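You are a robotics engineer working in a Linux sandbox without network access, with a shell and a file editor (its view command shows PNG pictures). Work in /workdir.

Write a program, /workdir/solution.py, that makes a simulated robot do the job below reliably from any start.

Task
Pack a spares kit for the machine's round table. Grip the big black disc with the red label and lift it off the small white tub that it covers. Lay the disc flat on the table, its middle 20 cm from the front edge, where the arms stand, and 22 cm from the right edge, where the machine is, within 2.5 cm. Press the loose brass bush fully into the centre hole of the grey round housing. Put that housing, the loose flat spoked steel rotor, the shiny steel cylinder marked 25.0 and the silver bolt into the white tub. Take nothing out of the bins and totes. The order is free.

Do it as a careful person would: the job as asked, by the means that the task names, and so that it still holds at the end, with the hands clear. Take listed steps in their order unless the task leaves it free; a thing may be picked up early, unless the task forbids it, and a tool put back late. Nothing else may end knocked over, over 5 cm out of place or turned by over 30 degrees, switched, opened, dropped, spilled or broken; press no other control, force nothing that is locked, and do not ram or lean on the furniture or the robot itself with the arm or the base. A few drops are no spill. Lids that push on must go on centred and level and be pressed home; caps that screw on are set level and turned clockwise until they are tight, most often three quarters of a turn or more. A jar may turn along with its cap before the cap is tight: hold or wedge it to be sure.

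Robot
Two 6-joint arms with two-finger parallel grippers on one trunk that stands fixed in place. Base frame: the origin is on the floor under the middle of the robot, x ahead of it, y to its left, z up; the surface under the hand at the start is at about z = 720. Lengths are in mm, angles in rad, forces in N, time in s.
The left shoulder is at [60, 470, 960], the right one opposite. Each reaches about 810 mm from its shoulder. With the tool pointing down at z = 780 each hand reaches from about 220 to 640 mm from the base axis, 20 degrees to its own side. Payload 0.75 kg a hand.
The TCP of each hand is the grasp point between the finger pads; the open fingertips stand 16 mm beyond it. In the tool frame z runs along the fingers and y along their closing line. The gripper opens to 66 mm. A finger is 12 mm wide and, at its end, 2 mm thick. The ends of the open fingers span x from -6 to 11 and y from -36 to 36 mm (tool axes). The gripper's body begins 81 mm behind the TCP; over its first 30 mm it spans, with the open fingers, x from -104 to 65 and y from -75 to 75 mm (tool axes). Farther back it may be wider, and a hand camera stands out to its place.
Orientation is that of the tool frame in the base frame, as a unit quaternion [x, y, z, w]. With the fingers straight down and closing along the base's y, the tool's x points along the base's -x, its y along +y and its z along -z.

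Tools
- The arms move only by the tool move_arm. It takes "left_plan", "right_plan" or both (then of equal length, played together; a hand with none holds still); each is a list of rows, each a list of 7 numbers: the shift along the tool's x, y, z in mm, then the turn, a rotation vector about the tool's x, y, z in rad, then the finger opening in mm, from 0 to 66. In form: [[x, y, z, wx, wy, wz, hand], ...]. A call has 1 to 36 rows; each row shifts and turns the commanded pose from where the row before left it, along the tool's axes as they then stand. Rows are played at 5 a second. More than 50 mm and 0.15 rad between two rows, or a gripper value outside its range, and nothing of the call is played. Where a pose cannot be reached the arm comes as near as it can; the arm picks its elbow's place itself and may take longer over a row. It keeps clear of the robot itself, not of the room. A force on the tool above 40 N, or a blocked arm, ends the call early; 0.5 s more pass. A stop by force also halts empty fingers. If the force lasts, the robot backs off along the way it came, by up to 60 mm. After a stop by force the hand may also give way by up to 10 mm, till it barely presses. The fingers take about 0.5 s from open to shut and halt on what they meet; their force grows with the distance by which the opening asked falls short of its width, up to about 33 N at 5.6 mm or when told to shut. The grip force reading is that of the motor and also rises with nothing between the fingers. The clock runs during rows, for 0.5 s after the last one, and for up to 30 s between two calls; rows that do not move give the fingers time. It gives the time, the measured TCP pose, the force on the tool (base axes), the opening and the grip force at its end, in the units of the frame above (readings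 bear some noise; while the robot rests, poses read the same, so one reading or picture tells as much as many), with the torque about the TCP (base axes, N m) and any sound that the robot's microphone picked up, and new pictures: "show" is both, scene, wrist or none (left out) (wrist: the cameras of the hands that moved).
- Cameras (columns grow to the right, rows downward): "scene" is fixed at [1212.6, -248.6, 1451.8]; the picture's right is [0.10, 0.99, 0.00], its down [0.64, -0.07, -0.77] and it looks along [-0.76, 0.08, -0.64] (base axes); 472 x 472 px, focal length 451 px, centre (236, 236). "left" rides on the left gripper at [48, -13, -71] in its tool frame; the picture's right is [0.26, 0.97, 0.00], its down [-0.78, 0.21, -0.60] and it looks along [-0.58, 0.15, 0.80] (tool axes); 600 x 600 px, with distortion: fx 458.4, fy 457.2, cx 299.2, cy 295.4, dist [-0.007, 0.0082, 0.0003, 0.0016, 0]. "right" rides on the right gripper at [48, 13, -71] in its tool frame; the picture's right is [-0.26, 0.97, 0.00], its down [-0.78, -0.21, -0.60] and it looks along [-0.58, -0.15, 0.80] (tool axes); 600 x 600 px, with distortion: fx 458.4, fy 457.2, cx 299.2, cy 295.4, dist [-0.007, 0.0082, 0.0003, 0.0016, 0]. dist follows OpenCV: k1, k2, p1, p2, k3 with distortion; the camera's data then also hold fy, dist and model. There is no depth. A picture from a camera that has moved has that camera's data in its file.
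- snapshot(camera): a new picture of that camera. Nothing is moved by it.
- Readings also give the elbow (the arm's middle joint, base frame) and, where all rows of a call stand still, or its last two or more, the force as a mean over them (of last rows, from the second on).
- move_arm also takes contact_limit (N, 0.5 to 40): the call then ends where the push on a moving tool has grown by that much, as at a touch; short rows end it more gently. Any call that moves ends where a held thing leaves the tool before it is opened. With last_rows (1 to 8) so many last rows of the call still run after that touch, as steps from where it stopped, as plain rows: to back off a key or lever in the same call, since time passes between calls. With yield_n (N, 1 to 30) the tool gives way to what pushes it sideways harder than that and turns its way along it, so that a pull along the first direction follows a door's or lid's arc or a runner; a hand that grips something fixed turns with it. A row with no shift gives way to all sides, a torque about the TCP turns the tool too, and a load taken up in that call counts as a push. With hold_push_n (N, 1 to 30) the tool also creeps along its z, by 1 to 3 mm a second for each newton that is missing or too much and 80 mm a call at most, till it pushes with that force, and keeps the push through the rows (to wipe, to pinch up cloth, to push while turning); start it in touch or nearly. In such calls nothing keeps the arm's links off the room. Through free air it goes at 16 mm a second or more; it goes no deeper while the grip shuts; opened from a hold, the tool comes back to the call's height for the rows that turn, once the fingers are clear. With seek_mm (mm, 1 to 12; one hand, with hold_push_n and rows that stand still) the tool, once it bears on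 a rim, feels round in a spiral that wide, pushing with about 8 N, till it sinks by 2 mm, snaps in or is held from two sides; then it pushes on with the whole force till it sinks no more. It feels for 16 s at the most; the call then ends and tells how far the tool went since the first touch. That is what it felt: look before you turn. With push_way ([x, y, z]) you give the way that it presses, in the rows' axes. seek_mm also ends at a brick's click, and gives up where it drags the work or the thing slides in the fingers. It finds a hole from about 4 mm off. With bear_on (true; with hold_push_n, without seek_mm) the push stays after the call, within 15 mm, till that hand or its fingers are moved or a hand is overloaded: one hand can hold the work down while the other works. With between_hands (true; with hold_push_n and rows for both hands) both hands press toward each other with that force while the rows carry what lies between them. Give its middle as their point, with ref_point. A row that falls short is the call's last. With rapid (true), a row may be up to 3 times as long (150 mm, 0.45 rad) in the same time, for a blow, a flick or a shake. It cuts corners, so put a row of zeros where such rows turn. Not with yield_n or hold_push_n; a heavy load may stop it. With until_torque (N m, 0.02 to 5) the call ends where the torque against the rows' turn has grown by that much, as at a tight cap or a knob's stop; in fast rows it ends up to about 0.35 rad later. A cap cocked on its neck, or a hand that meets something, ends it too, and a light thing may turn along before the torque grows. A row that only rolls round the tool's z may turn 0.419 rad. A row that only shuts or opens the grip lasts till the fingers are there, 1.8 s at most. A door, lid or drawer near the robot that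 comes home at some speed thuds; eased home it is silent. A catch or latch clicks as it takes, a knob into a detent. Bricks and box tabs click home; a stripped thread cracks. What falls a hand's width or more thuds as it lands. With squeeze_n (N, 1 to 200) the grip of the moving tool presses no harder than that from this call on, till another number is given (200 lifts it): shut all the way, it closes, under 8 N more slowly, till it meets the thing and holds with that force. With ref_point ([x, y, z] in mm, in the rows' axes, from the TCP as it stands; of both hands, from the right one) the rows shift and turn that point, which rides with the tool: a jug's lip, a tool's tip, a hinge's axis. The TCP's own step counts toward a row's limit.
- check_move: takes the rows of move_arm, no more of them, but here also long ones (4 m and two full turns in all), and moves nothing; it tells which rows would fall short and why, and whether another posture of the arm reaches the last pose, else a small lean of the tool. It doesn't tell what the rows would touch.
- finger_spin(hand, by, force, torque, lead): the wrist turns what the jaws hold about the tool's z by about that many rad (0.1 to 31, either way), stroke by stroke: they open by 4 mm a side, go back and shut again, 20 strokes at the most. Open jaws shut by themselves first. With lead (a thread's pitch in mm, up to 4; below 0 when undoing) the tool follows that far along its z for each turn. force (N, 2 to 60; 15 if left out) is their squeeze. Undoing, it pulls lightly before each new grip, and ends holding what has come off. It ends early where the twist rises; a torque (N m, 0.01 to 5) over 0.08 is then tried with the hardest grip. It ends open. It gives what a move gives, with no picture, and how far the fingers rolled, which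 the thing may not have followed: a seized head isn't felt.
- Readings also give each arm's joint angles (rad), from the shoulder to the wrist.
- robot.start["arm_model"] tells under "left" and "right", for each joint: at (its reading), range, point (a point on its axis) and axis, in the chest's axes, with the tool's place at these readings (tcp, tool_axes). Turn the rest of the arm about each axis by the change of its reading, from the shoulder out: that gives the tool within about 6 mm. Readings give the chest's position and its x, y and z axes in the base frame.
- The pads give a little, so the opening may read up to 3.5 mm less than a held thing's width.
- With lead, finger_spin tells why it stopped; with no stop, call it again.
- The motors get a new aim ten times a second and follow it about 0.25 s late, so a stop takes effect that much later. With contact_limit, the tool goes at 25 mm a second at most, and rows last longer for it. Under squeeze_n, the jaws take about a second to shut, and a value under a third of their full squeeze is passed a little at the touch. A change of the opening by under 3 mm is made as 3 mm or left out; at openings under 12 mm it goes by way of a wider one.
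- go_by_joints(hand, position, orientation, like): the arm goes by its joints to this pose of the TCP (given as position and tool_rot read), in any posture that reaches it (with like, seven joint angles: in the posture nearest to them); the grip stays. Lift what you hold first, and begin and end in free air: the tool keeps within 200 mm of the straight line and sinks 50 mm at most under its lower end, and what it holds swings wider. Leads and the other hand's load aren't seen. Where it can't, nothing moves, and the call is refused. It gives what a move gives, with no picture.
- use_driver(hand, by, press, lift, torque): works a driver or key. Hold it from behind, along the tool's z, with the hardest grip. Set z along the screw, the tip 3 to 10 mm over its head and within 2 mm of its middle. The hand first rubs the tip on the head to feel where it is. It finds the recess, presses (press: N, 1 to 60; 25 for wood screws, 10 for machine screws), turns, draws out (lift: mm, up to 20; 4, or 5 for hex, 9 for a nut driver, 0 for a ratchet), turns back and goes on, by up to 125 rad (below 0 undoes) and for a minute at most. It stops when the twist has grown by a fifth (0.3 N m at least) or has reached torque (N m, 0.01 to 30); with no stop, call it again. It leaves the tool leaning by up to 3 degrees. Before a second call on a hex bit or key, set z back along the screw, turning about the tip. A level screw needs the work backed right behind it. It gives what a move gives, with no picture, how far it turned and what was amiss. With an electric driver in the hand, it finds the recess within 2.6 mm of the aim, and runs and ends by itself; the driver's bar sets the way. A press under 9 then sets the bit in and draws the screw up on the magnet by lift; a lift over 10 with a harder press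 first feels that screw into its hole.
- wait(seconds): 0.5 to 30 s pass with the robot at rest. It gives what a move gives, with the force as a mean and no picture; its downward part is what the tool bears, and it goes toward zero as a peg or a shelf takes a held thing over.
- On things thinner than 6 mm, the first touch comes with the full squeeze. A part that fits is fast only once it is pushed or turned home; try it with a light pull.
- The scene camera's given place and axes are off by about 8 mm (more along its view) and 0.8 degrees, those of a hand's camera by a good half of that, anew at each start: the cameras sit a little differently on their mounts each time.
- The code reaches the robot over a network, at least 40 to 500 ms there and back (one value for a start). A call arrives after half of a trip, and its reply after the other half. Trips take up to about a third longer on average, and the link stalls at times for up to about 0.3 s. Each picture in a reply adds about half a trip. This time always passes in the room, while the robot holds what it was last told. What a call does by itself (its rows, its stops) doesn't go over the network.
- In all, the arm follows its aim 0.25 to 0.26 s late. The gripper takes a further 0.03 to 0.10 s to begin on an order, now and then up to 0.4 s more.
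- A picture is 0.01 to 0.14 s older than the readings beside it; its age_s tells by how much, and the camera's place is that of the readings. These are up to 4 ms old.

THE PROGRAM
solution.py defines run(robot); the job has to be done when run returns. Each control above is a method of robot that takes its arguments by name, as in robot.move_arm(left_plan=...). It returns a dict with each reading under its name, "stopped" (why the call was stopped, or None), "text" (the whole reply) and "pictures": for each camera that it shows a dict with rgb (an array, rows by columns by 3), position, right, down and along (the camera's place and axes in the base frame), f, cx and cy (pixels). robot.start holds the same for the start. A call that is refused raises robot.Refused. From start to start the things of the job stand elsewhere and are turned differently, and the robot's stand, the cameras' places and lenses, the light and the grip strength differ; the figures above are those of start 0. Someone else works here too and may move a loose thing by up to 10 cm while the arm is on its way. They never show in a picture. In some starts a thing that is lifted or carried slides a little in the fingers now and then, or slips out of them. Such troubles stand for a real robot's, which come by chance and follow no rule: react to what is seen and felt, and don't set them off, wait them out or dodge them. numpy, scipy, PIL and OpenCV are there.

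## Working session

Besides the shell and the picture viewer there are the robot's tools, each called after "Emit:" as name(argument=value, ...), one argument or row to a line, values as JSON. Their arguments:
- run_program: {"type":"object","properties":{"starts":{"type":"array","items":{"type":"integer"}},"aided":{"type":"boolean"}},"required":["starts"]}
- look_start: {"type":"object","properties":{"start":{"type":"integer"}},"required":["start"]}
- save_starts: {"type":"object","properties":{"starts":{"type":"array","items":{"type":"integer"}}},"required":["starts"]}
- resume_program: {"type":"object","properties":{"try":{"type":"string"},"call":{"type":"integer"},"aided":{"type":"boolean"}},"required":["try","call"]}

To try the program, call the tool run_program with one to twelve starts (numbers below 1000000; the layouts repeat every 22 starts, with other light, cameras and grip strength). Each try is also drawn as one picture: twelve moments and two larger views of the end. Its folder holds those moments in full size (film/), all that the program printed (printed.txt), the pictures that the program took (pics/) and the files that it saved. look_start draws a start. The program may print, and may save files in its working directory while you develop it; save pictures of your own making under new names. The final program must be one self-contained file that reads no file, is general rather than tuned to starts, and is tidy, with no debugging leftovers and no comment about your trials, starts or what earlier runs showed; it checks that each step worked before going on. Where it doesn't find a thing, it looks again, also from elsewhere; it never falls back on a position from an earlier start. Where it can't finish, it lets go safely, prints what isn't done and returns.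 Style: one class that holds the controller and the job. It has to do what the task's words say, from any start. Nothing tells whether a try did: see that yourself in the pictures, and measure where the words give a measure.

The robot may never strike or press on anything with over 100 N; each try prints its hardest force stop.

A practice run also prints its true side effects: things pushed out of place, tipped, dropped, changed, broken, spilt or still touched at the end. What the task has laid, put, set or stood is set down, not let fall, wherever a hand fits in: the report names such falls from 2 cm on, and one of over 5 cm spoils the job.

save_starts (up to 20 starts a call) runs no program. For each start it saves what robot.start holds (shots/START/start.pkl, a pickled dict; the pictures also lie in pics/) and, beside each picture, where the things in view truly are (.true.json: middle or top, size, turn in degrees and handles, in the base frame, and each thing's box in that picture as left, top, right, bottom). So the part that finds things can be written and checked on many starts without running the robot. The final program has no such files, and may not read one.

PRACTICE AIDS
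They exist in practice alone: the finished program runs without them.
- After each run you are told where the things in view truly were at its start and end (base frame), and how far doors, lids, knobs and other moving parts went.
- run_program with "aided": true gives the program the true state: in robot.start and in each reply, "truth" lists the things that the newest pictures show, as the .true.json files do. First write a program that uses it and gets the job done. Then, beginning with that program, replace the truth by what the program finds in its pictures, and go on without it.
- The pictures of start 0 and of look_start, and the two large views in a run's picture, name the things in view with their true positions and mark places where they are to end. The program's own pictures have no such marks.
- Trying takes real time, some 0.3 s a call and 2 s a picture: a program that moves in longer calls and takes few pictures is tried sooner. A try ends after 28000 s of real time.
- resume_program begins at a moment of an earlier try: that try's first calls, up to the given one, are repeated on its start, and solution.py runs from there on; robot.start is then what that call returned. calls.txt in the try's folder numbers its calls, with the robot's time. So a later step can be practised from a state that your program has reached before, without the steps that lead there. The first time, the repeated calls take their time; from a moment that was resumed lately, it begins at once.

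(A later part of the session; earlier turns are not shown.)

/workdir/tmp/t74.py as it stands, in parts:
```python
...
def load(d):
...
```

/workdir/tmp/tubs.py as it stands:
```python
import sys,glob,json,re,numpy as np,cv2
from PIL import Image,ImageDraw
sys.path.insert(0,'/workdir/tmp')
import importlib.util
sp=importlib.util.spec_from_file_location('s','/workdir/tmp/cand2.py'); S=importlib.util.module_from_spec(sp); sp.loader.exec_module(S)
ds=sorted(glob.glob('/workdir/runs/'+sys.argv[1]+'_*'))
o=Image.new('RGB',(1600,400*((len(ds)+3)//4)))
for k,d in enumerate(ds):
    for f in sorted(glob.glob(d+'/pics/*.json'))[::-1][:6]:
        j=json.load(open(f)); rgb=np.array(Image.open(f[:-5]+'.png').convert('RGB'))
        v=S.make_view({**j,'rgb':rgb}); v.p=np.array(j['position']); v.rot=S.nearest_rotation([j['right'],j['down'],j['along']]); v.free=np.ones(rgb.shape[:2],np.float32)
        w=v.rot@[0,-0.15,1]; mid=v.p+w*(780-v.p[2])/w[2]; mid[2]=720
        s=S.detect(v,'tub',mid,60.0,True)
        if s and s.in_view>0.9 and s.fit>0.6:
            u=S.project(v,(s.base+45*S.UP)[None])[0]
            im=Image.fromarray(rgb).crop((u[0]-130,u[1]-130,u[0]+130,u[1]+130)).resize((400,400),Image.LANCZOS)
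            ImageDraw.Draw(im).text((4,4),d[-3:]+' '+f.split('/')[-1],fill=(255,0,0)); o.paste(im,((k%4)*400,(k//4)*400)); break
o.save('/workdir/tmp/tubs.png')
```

View /workdir/tmp/tubs.png

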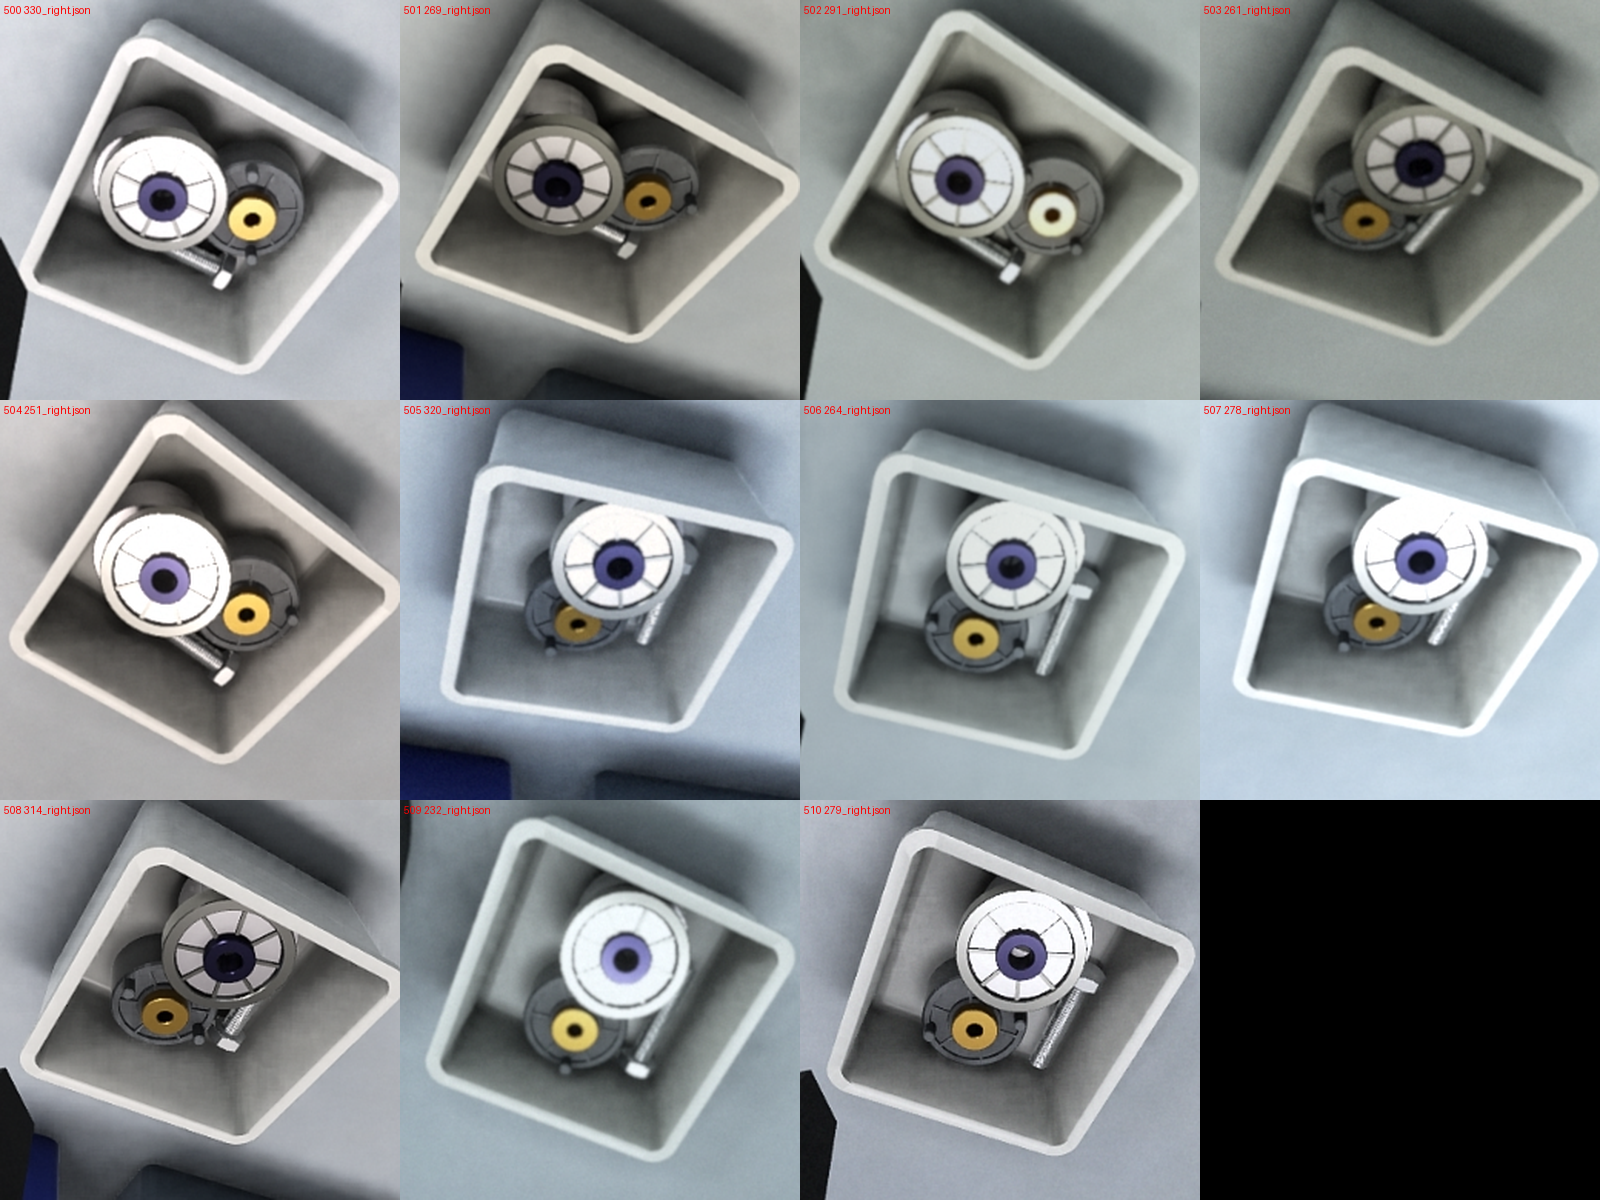

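Emit:
run_program(
  starts=[511,512,513,514,515,516,517,518,519,520,521],
)

```text
start 511: the program ran to its end; ended at 563 s after 234 calls; force stops 0; side effects: none; picture: runs/054_start511/film.png
truly, at the start (base frame, mm): disc middle [490.0, -10.0, 773.0], turned -90.0 degrees; stores table top [470.0, -100.0, 720.0], turned -90.0 degrees; tall housing middle [294.0, 121.0, 735.0], turned -174.0 degrees; rotor middle [541.0, 247.0, 726.0], turned 75.0 degrees; weighing tub middle [490.0, -10.0, 750.0], turned -90.0 degrees; setting master middle [631.0, 170.0, 732.0], turned -74.0 degrees; bolt middle [337.0, 51.0, 729.0], turned -125.0 degrees; brass bush middle [380.0, 150.0, 726.0], turned -90.0 degrees; parts scale tare button middle [344.0, 415.0, 739.0], slid to -0.0 (shut 0.0, open 2.0)
truly, at the end (base frame, mm): disc middle [473.0, -327.0, 748.0], turned -163.0 degrees; stores table top [470.0, -100.0, 720.0], turned -90.0 degrees; tall housing middle [490.0, 13.0, 739.0], turned -153.0 degrees; rotor middle [493.0, -31.0, 755.0], turned 99.0 degrees; weighing tub middle [490.0, -12.0, 750.0], turned -90.0 degrees; setting master middle [495.0, -35.0, 736.0], turned -107.0 degrees; parts scale tare button middle [344.0, 415.0, 739.0], slid to -0.0 (shut 0.0, open 2.0); parts scale middle [430.0, 470.0, 729.0], turned -90.0 degrees; batch card middle [370.0, 690.0, 720.0], turned -90.0 degrees
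truly, parts that move: parts scale tare button slides from 0 (shut) to 2 (open) mm: -0 at the start, -0 to -0 on the way, -0 at the end
The kit is packed.

start 512: the program ran to its end; ended at 672 s after 274 calls; force stops 0; side effects: none; picture: runs/054_start512/film.png
truly, at the start (base frame, mm): disc middle [559.0, -50.0, 773.0], turned -90.0 degrees; stores table top [470.0, -100.0, 720.0], turned -90.0 degrees; tall housing middle [368.0, 76.0, 735.0], turned 104.0 degrees; rotor middle [426.0, 279.0, 726.0], turned -141.0 degrees; weighing tub middle [559.0, -50.0, 750.0], turned -90.0 degrees; setting master middle [524.0, 113.0, 732.0], turned 61.0 degrees; bolt middle [436.0, -28.0, 729.0], turned -54.0 degrees; brass bush middle [449.0, 110.0, 726.0], turned -90.0 degrees; parts scale tare button middle [413.0, 375.0, 739.0], slid to -0.0 (shut 0.0, open 2.0); parts scale middle [499.0, 430.0, 729.0], turned -90.0 degrees
truly, at the end (base frame, mm): disc middle [466.0, -323.0, 748.0], turned -141.0 degrees; stores table top [470.0, -100.0, 720.0], turned -90.0 degrees; tall housing middle [582.0, -52.0, 739.0], turned 31.0 degrees; rotor middle [540.0, -43.0, 755.0], turned 130.0 degrees; weighing tub middle [558.0, -48.0, 750.0], turned -90.0 degrees; setting master middle [535.0, -43.0, 736.0], turned -10.0 degrees; bolt middle [570.0, -12.0, 733.0], turned -178.0 degrees; parts scale tare button middle [413.0, 375.0, 739.0], slid to -0.0 (shut 0.0, open 2.0); parts scale middle [499.0, 430.0, 729.0], turned -90.0 degrees
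truly, parts that move: parts scale tare button slides from 0 (shut) to 2 (open) mm: -0 at the start, -0 to -0 on the way, -0 at the end
Setback: the bolt is not between the fingers
The kit is packed.

start 513: the program ran to its end; ended at 612 s after 232 calls; force stops 0; side effects: none; picture: runs/054_start513/film.png
truly, at the start (base frame, mm): disc middle [490.0, -44.0, 773.0], turned -90.0 degrees; tall housing middle [327.0, -25.0, 735.0], turned 12.0 degrees; rotor middle [355.0, 205.0, 726.0], turned -132.0 degrees; weighing tub middle [490.0, -44.0, 750.0], turned -90.0 degrees; setting master middle [507.0, 190.0, 732.0], turned 157.0 degrees; bolt middle [325.0, -86.0, 729.0], turned 169.0 degrees; brass bush middle [380.0, 116.0, 726.0], turned -90.0 degrees; parts scale tare button middle [344.0, 381.0, 739.0], slid to -0.0 (shut 0.0, open 2.0)
truly, at the end (base frame, mm): disc middle [469.0, -281.0, 748.0], turned -125.0 degrees; stores table top [470.0, -50.0, 720.0], turned -90.0 degrees; tall housing middle [513.0, -50.0, 739.0], turned -57.0 degrees; rotor middle [467.0, -45.0, 755.0], turned 151.0 degrees; weighing tub middle [489.0, -47.0, 750.0], turned -90.0 degrees; setting master middle [466.0, -40.0, 736.0], turned 55.0 degrees; bolt middle [499.0, -11.0, 733.0], turned 173.0 degrees; parts scale tare button middle [344.0, 381.0, 739.0], slid to -0.0 (shut 0.0, open 2.0); parts scale middle [430.0, 436.0, 729.0], turned -90.0 degrees
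truly, parts that move: parts scale tare button slides from 0 (shut) to 2 (open) mm: -0 at the start, -0 to -0 on the way, -0 at the end
Setback: the right arm was stopped in row 6 (right hand): the held thing left the tool; the commanded pose is now the measured one
The kit is packed.

start 514: the program ran to its end; ended at 488 s after 196 calls; force stops 0; side effects: none; picture: runs/054_start514/film.png
truly, at the start (base frame, mm): disc middle [440.0, -90.0, 773.0], turned -90.0 degrees; tall housing middle [289.0, -19.0, 735.0], turned 138.0 degrees; rotor middle [348.0, 164.0, 726.0], turned 98.0 degrees; weighing tub middle [440.0, -90.0, 750.0], turned -90.0 degrees; setting master middle [469.0, 108.0, 732.0], turned 115.0 degrees; bolt middle [244.0, -104.0, 729.0], turned 123.0 degrees; brass bush middle [330.0, 70.0, 726.0], turned -90.0 degrees; parts scale tare button middle [294.0, 335.0, 739.0], slid to -0.0 (shut 0.0, open 2.0); parts scale middle [380.0, 390.0, 729.0], turned -90.0 degrees
truly, at the end (base frame, mm): disc middle [415.0, -284.0, 748.0], turned -107.0 degrees; stores table top [420.0, -50.0, 720.0], turned -90.0 degrees; tall housing middle [449.0, -104.0, 739.0], turned 72.0 degrees; rotor middle [407.0, -97.0, 755.0], turned 16.0 degrees; weighing tub middle [426.0, -99.0, 750.0], turned -93.0 degrees; setting master middle [403.0, -94.0, 736.0], turned 146.0 degrees; bolt middle [445.0, -63.0, 733.0], turned -1.0 degrees; parts scale tare button middle [294.0, 335.0, 739.0], slid to -0.0 (shut 0.0, open 2.0); parts scale middle [380.0, 390.0, 729.0], turned -90.0 degrees; brass bush middle [449.0, -104.0, 747.0], turned -165.0 degrees
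truly, parts that move: parts scale tare button slides from 0 (shut) to 2 (open) mm: -0 at the start, -0 to -0 on the way, -0 at the end
The kit is packed.

start 515: the program ran to its end; ended at 483 s after 212 calls; force stops 0; side effects: none; picture: runs/054_start515/film.png
truly, at the start (base frame, mm): disc middle [490.0, -209.0, 773.0], turned -90.0 degrees; stores table top [470.0, -150.0, 720.0], turned -90.0 degrees; tall housing middle [331.0, -49.0, 735.0], turned -86.0 degrees; rotor middle [441.0, 114.0, 726.0], turned 18.0 degrees; weighing tub middle [490.0, -209.0, 750.0], turned -90.0 degrees; setting master middle [560.0, 47.0, 732.0], turned -146.0 degrees; bolt middle [373.0, -202.0, 729.0], turned -17.0 degrees; brass bush middle [380.0, -49.0, 726.0], turned -90.0 degrees; parts scale tare button middle [344.0, 216.0, 739.0], slid to -0.0 (shut 0.0, open 2.0); parts scale middle [430.0, 271.0, 729.0], turned -90.0 degrees
truly, at the end (base frame, mm): disc middle [469.0, -381.0, 748.0], turned -109.0 degrees; stores table top [470.0, -150.0, 720.0], turned -90.0 degrees; tall housing middle [516.0, -213.0, 739.0], turned -150.0 degrees; rotor middle [476.0, -204.0, 755.0], turned -62.0 degrees; weighing tub middle [492.0, -207.0, 750.0], turned -92.0 degrees; setting master middle [469.0, -204.0, 736.0], turned 148.0 degrees; parts scale middle [430.0, 271.0, 729.0], turned -90.0 degrees; parts scale tare button middle [344.0, 216.0, 739.0], slid to -0.0 (shut 0.0, open 2.0); brass bush middle [516.0, -213.0, 747.0], turned -108.0 degrees
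truly, parts that move: parts scale tare button slides from 0 (shut) to 2 (open) mm: -0 at the start, -0 to -0 on the way, -0 at the end
The kit is packed.

start 516: the program ran to its end; ended at 636 s after 270 calls; force stops 0; side effects: none; picture: runs/054_start516/film.png
truly, at the start (base frame, mm): disc middle [558.0, -50.0, 773.0], turned -90.0 degrees; stores table top [420.0, -100.0, 720.0], turned -90.0 degrees; tall housing middle [377.0, -24.0, 735.0], turned 167.0 degrees; rotor middle [477.0, 234.0, 726.0], turned 170.0 degrees; weighing tub middle [558.0, -50.0, 750.0], turned -90.0 degrees; setting master middle [512.0, 115.0, 732.0], turned -44.0 degrees; bolt middle [441.0, -112.0, 729.0], turned 85.0 degrees; brass bush middle [448.0, 110.0, 726.0], turned -90.0 degrees; parts scale tare button middle [412.0, 375.0, 739.0], slid to -0.0 (shut 0.0, open 2.0)
truly, at the end (base frame, mm): disc middle [423.0, -325.0, 748.0], turned -159.0 degrees; stores table top [420.0, -100.0, 720.0], turned -90.0 degrees; tall housing middle [580.0, -58.0, 739.0], turned 109.0 degrees; rotor middle [540.0, -47.0, 755.0], turned 77.0 degrees; weighing tub middle [556.0, -54.0, 750.0], turned -93.0 degrees; setting master middle [532.0, -48.0, 736.0], turned 168.0 degrees; bolt middle [575.0, -19.0, 733.0], turned -1.0 degrees; parts scale tare button middle [412.0, 375.0, 739.0], slid to -0.0 (shut 0.0, open 2.0); parts scale middle [498.0, 430.0, 729.0], turned -90.0 degrees
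truly, parts that move: parts scale tare button slides from 0 (shut) to 2 (open) mm: -0 at the start, -0 to -0 on the way, -0 at the end
Setback: the left arm was stopped in row 6 (left hand): the held thing left the tool; the commanded pose is now the measured one
Setback: the right arm was stopped in row 5 (right hand): the held thing left the tool; the commanded pose is now the measured one
Setback: the right arm was stopped in row 6 (right hand): the held thing left the tool; the commanded pose is now the measured one
The kit is packed.

start 517: the program ran to its end; ended at 517 s after 205 calls; force stops 0; side effects: none; picture: runs/054_start517/film.png
truly, at the start (base frame, mm): disc middle [490.0, -127.0, 773.0], turned -90.0 degrees; tall housing middle [355.0, -24.0, 735.0], turned -179.0 degrees; rotor middle [357.0, 189.0, 726.0], turned 91.0 degrees; weighing tub middle [490.0, -127.0, 750.0], turned -90.0 degrees; setting master middle [500.0, 200.0, 732.0], turned -89.0 degrees; bolt middle [350.0, -171.0, 729.0], turned 166.0 degrees; brass bush middle [380.0, 33.0, 726.0], turned -90.0 degrees; parts scale tare button middle [344.0, 298.0, 739.0], slid to -0.0 (shut 0.0, open 2.0); parts scale middle [430.0, 353.0, 729.0], turned -90.0 degrees
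truly, at the end (base frame, mm): disc middle [473.0, -328.0, 748.0], turned -110.0 degrees; stores table top [470.0, -100.0, 720.0], turned -90.0 degrees; tall housing middle [499.0, -142.0, 739.0], turned 117.0 degrees; rotor middle [455.0, -133.0, 755.0], turned 8.0 degrees; weighing tub middle [475.0, -135.0, 750.0], turned -94.0 degrees; setting master middle [453.0, -129.0, 736.0], turned 147.0 degrees; parts scale tare button middle [344.0, 298.0, 739.0], slid to -0.0 (shut 0.0, open 2.0); parts scale middle [430.0, 353.0, 729.0], turned -90.0 degrees; brass bush middle [499.0, -142.0, 747.0], turned -141.0 degrees
truly, parts that move: parts scale tare button slides from 0 (shut) to 2 (open) mm: -0 at the start, -0 to -0 on the way, -0 at the end
The kit is packed.

start 518: the program ran to its end; ended at 673 s after 254 calls; force stops 0; side effects: none; picture: runs/054_start518/film.png
truly, at the start (base frame, mm): disc middle [497.0, 0.0, 773.0], turned -90.0 degrees; tall housing middle [341.0, 95.0, 735.0], turned -174.0 degrees; rotor middle [394.0, 282.0, 726.0], turned 105.0 degrees; weighing tub middle [497.0, 0.0, 750.0], turned -90.0 degrees; setting master middle [456.0, 152.0, 732.0], turned -1.0 degrees; bolt middle [393.0, -125.0, 729.0], turned 36.0 degrees; brass bush middle [387.0, 160.0, 726.0], turned -90.0 degrees; parts scale tare button middle [351.0, 425.0, 739.0], slid to -0.0 (shut 0.0, open 2.0); parts scale middle [437.0, 480.0, 729.0], turned -90.0 degrees
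truly, at the end (base frame, mm): disc middle [523.0, -280.0, 748.0], turned -143.0 degrees; tall housing middle [523.0, -6.0, 739.0], turned 163.0 degrees; rotor middle [482.0, -1.0, 758.0], turned 10.0 degrees; weighing tub middle [499.0, -4.0, 750.0], turned -91.0 degrees; setting master middle [476.0, 0.0, 736.0], turned -49.0 degrees; parts scale tare button middle [351.0, 425.0, 739.0], slid to -0.0 (shut 0.0, open 2.0); parts scale middle [437.0, 480.0, 729.0], turned -90.0 degrees
truly, parts that move: parts scale tare button slides from 0 (shut) to 2 (open) mm: -0 at the start, -0 to -0 on the way, -0 at the end
Setback: the bolt is not between the fingers
The kit is packed.

start 519: the program ran to its end; ended at 617 s after 263 calls; force stops 0; side effects: none; picture: runs/054_start519/film.png
truly, at the start (base frame, mm): disc middle [540.0, -146.0, 773.0], turned -90.0 degrees; tall housing middle [491.0, -12.0, 735.0], turned 90.0 degrees; rotor middle [583.0, 143.0, 726.0], turned -102.0 degrees; weighing tub middle [540.0, -146.0, 750.0], turned -90.0 degrees; setting master middle [547.0, 62.0, 732.0], turned 171.0 degrees; bolt middle [399.0, -317.0, 729.0], turned -79.0 degrees; brass bush middle [430.0, 14.0, 726.0], turned -90.0 degrees; parts scale tare button middle [394.0, 279.0, 739.0], slid to -0.0 (shut 0.0, open 2.0)
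truly, at the end (base frame, mm): disc middle [519.0, -328.0, 748.0], turned -107.0 degrees; stores table top [520.0, -100.0, 720.0], turned -90.0 degrees; tall housing middle [561.0, -151.0, 739.0], turned 56.0 degrees; rotor middle [518.0, -146.0, 755.0], turned -178.0 degrees; weighing tub middle [537.0, -148.0, 750.0], turned -90.0 degrees; parts scale tare button middle [394.0, 279.0, 739.0], slid to -0.0 (shut 0.0, open 2.0); parts scale middle [480.0, 334.0, 729.0], turned -90.0 degrees; brass bush middle [561.0, -151.0, 747.0], turned -157.0 degrees
truly, parts that move: parts scale tare button slides from 0 (shut) to 2 (open) mm: -0 at the start, -0 to -0 on the way, -0 at the end
The kit is packed.

start 520: the program ran to its end; ended at 564 s after 234 calls; force stops 0; side effects: none; picture: runs/054_start520/film.png
truly, at the start (base frame, mm): disc middle [494.0, 0.0, 773.0], turned -90.0 degrees; stores table top [320.0, -50.0, 720.0], turned -90.0 degrees; tall housing middle [272.0, 138.0, 735.0], turned -44.0 degrees; rotor middle [354.0, 278.0, 726.0], turned 41.0 degrees; weighing tub middle [494.0, 0.0, 750.0], turned -90.0 degrees; setting master middle [483.0, 218.0, 732.0], turned -142.0 degrees; bolt middle [273.0, 0.0, 729.0], turned 126.0 degrees; brass bush middle [384.0, 160.0, 726.0], turned -90.0 degrees; parts scale tare button middle [348.0, 425.0, 739.0], slid to -0.0 (shut 0.0, open 2.0); parts scale middle [434.0, 480.0, 729.0], turned -90.0 degrees; machine cleaner bottle trigger middle [800.0, 439.0, 900.0], turned to -0.0 degrees (shut 0.0, open 20.0); tote middle [785.0, 175.0, 815.0], turned -90.0 degrees; machine cleaner bottle middle [800.0, 408.0, 832.0], turned -90.0 degrees
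truly, at the end (base frame, mm): disc middle [309.0, -284.0, 748.0], turned -55.0 degrees; stores table top [320.0, -50.0, 720.0], turned -90.0 degrees; tall housing middle [493.0, 23.0, 739.0], turned -73.0 degrees; rotor middle [497.0, -19.0, 758.0], turned 121.0 degrees; weighing tub middle [494.0, -2.0, 750.0], turned -92.0 degrees; bolt middle [531.0, 12.0, 733.0], turned 90.0 degrees; parts scale tare button middle [348.0, 425.0, 739.0], slid to -0.0 (shut 0.0, open 2.0); parts scale middle [434.0, 480.0, 729.0], turned -90.0 degrees; ink pad middle [440.0, 690.0, 728.0], turned -90.0 degrees; batch card middle [220.0, 740.0, 720.0], turned -90.0 degrees
truly, parts that move: parts scale tare button slides from 0 (shut) to 2 (open) mm: -0 at the start, -0 to -0 on the way, -0 at the end; machine cleaner bottle trigger turns from 0 (shut) to 20 (open) degrees: -0 at the start, -0 to -0 on the way, -0 at the end
The kit is packed.

start 521: the program ran to its end; ended at 554 s after 203 calls; force stops 0; side effects: none; picture: runs/054_start521/film.png
truly, at the start (base frame, mm): disc middle [521.0, -50.0, 773.0], turned -90.0 degrees; stores table top [370.0, -100.0, 720.0], turned -90.0 degrees; tall housing middle [294.0, 66.0, 735.0], turned -10.0 degrees; rotor middle [390.0, 250.0, 726.0], turned -50.0 degrees; weighing tub middle [521.0, -50.0, 750.0], turned -90.0 degrees; setting master middle [543.0, 226.0, 732.0], turned -140.0 degrees; bolt middle [362.0, -172.0, 729.0], turned -120.0 degrees; brass bush middle [411.0, 110.0, 726.0], turned -90.0 degrees; parts scale tare button middle [375.0, 375.0, 739.0], slid to -0.0 (shut 0.0, open 2.0); parts scale middle [461.0, 430.0, 729.0], turned -90.0 degrees
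truly, at the end (base frame, mm): disc middle [370.0, -331.0, 748.0], turned -154.0 degrees; stores table top [370.0, -100.0, 720.0], turned -90.0 degrees; tall housing middle [542.0, -55.0, 739.0], turned -69.0 degrees; rotor middle [502.0, -51.0, 755.0], turned -145.0 degrees; weighing tub middle [519.0, -51.0, 750.0], turned -91.0 degrees; setting master middle [497.0, -48.0, 736.0], turned 128.0 degrees; bolt middle [531.0, -17.0, 733.0], turned 180.0 degrees; parts scale middle [461.0, 430.0, 729.0], turned -90.0 degrees
truly, parts that move: parts scale tare button slides from 0 (shut) to 2 (open) mm: -0 at the start, -0 to -0 on the way, -0 at the end
The kit is packed.
```

```bash
cd /workdir && python3 tmp/tubs.py 054; cmp solution.py tmp/cand2.py && cp solution.py tmp/good_054.py
```

```text
(no output)
```

View /workdir/tmp/tubs.png

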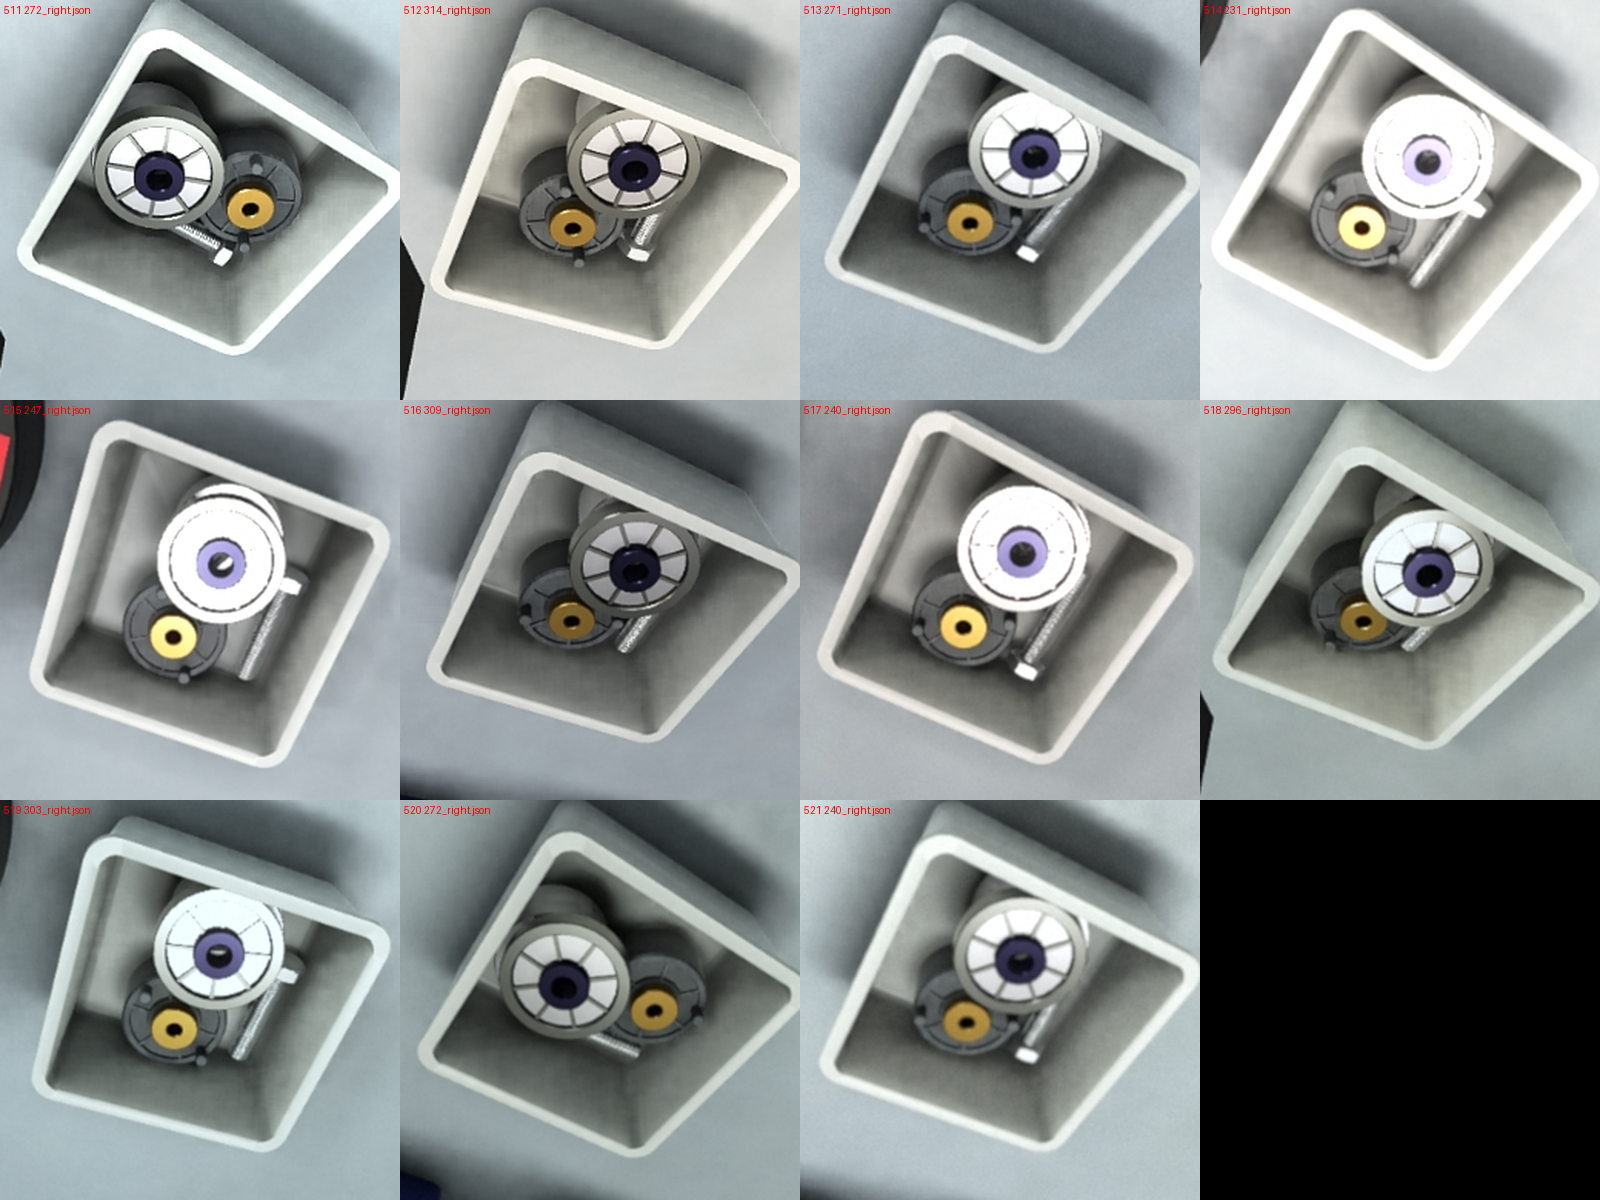

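```bash
cd /workdir && python3 - <<'EOF'
import glob,json,pickle
got=set()
for d in glob.glob('runs/*_start*'):
    n=int(d.split('start')[1])
    if n%22==518%22:
        try: L=pickle.load(open(d+'/log.pkl','rb'))
        except Exception: continue
        for _,_,r in L:
            for t in r.get('truth') or []:
                if 'table top' in t['name']: got.add((n,t['name'],tuple(t.get('centre') or t.get('top'))))
print(got)
EOF
cmp solution.py tmp/good_054.py && cmp solution.py runs/054_start521/solution.py && echo same; grep -n "^import\|^from\|^class\|print(" solution.py; grep -n -i "trial\|debug\|todo\|start [0-9]\|earlier run" solution.py; grep -h "" runs/05[34]_*/printed.txt | cut -c1-60 | sed 's/ in row.*//; s/left arm\|right arm/arm/' | sort | uniq -c; grep -l "left the tool" runs/05[34]_*/printed.txt | wc -l
```

```text
set()
same
8:from contextlib import suppress
9:from itertools import product
10:from types import SimpleNamespace as Record
12:import cv2
13:import numpy as np
14:from scipy.spatial.transform import Rotation
815:class Setback(Exception):
819:class KitPacker:
1953:                print(f"Setback: {setback}")
1986:        print("Not done: " + ", ".join(undone) if undone else "The kit is packed.")
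      1 Setback: no hand gets at the bolt
     11 Setback: the arm was stopped
      2 Setback: the bolt is not between the fingers
      1 Setback: the housing has been moved
     22 The kit is packed.
6
```

View /workdir/runs/054_start518/film.png

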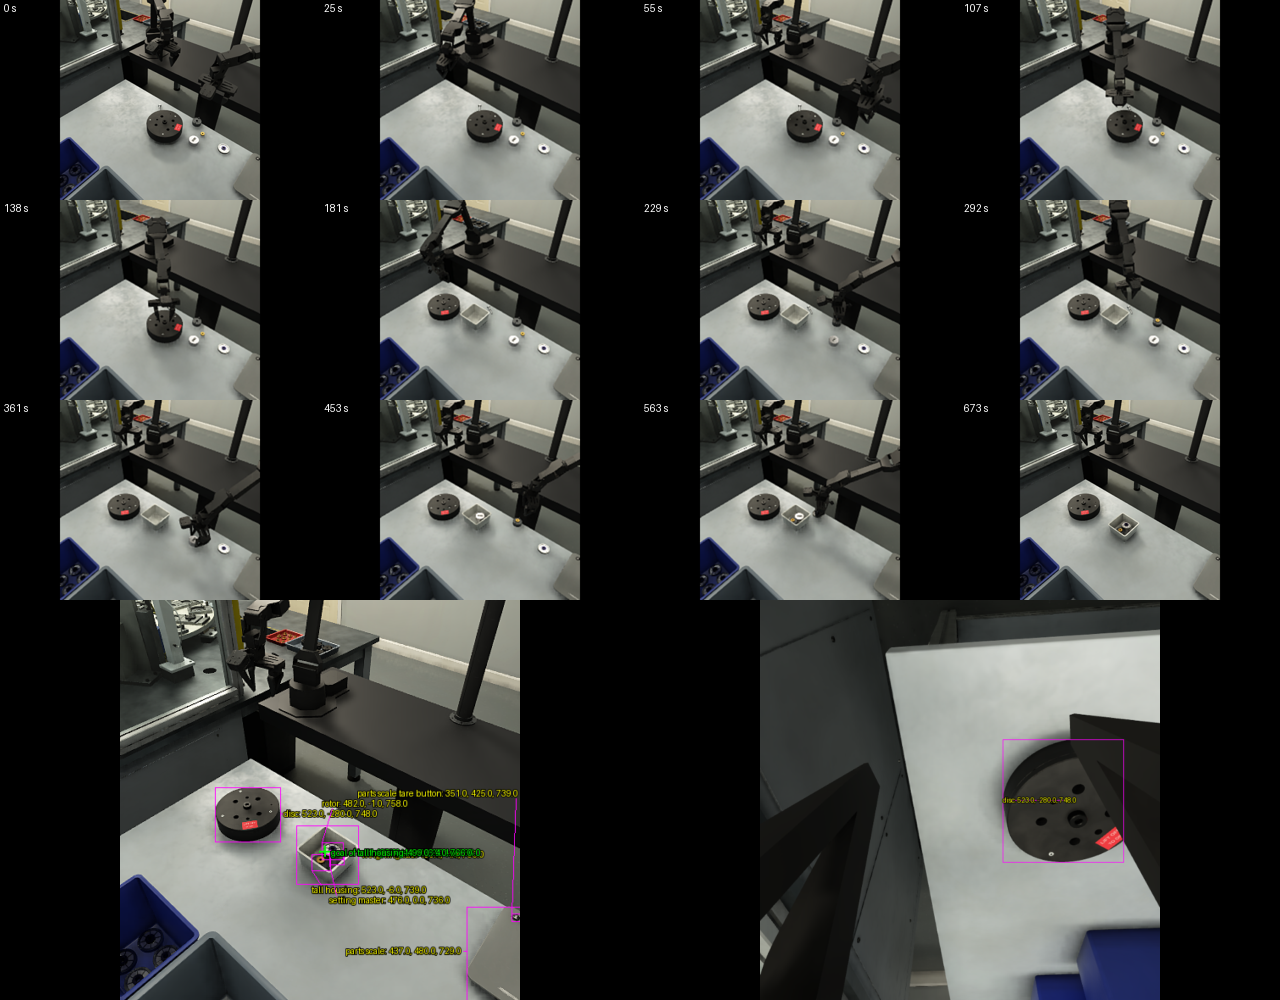

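```bash
cd /workdir && for s in shots/12 shots/34; do python3 - $s <<'EOF'
import sys,glob,json
for f in glob.glob(sys.argv[1]+'/**/*.true.json',recursive=True):
    j=json.load(open(f)); j=j if isinstance(j,list) else j.get('things',j)
    print(f,[(t['name'],t.get('centre') or t.get('top')) for t in j if any(w in t['name'] for w in('table','card','pad','machine','stool'))][:8])
EOF
done
```

```text
shots/12/pics/000_scene.true.json []
shots/12/pics/000_right.true.json []
shots/12/pics/000_left.true.json []
shots/34/pics/000_scene.true.json []
shots/34/pics/000_right.true.json []
shots/34/pics/000_left.true.json []
```

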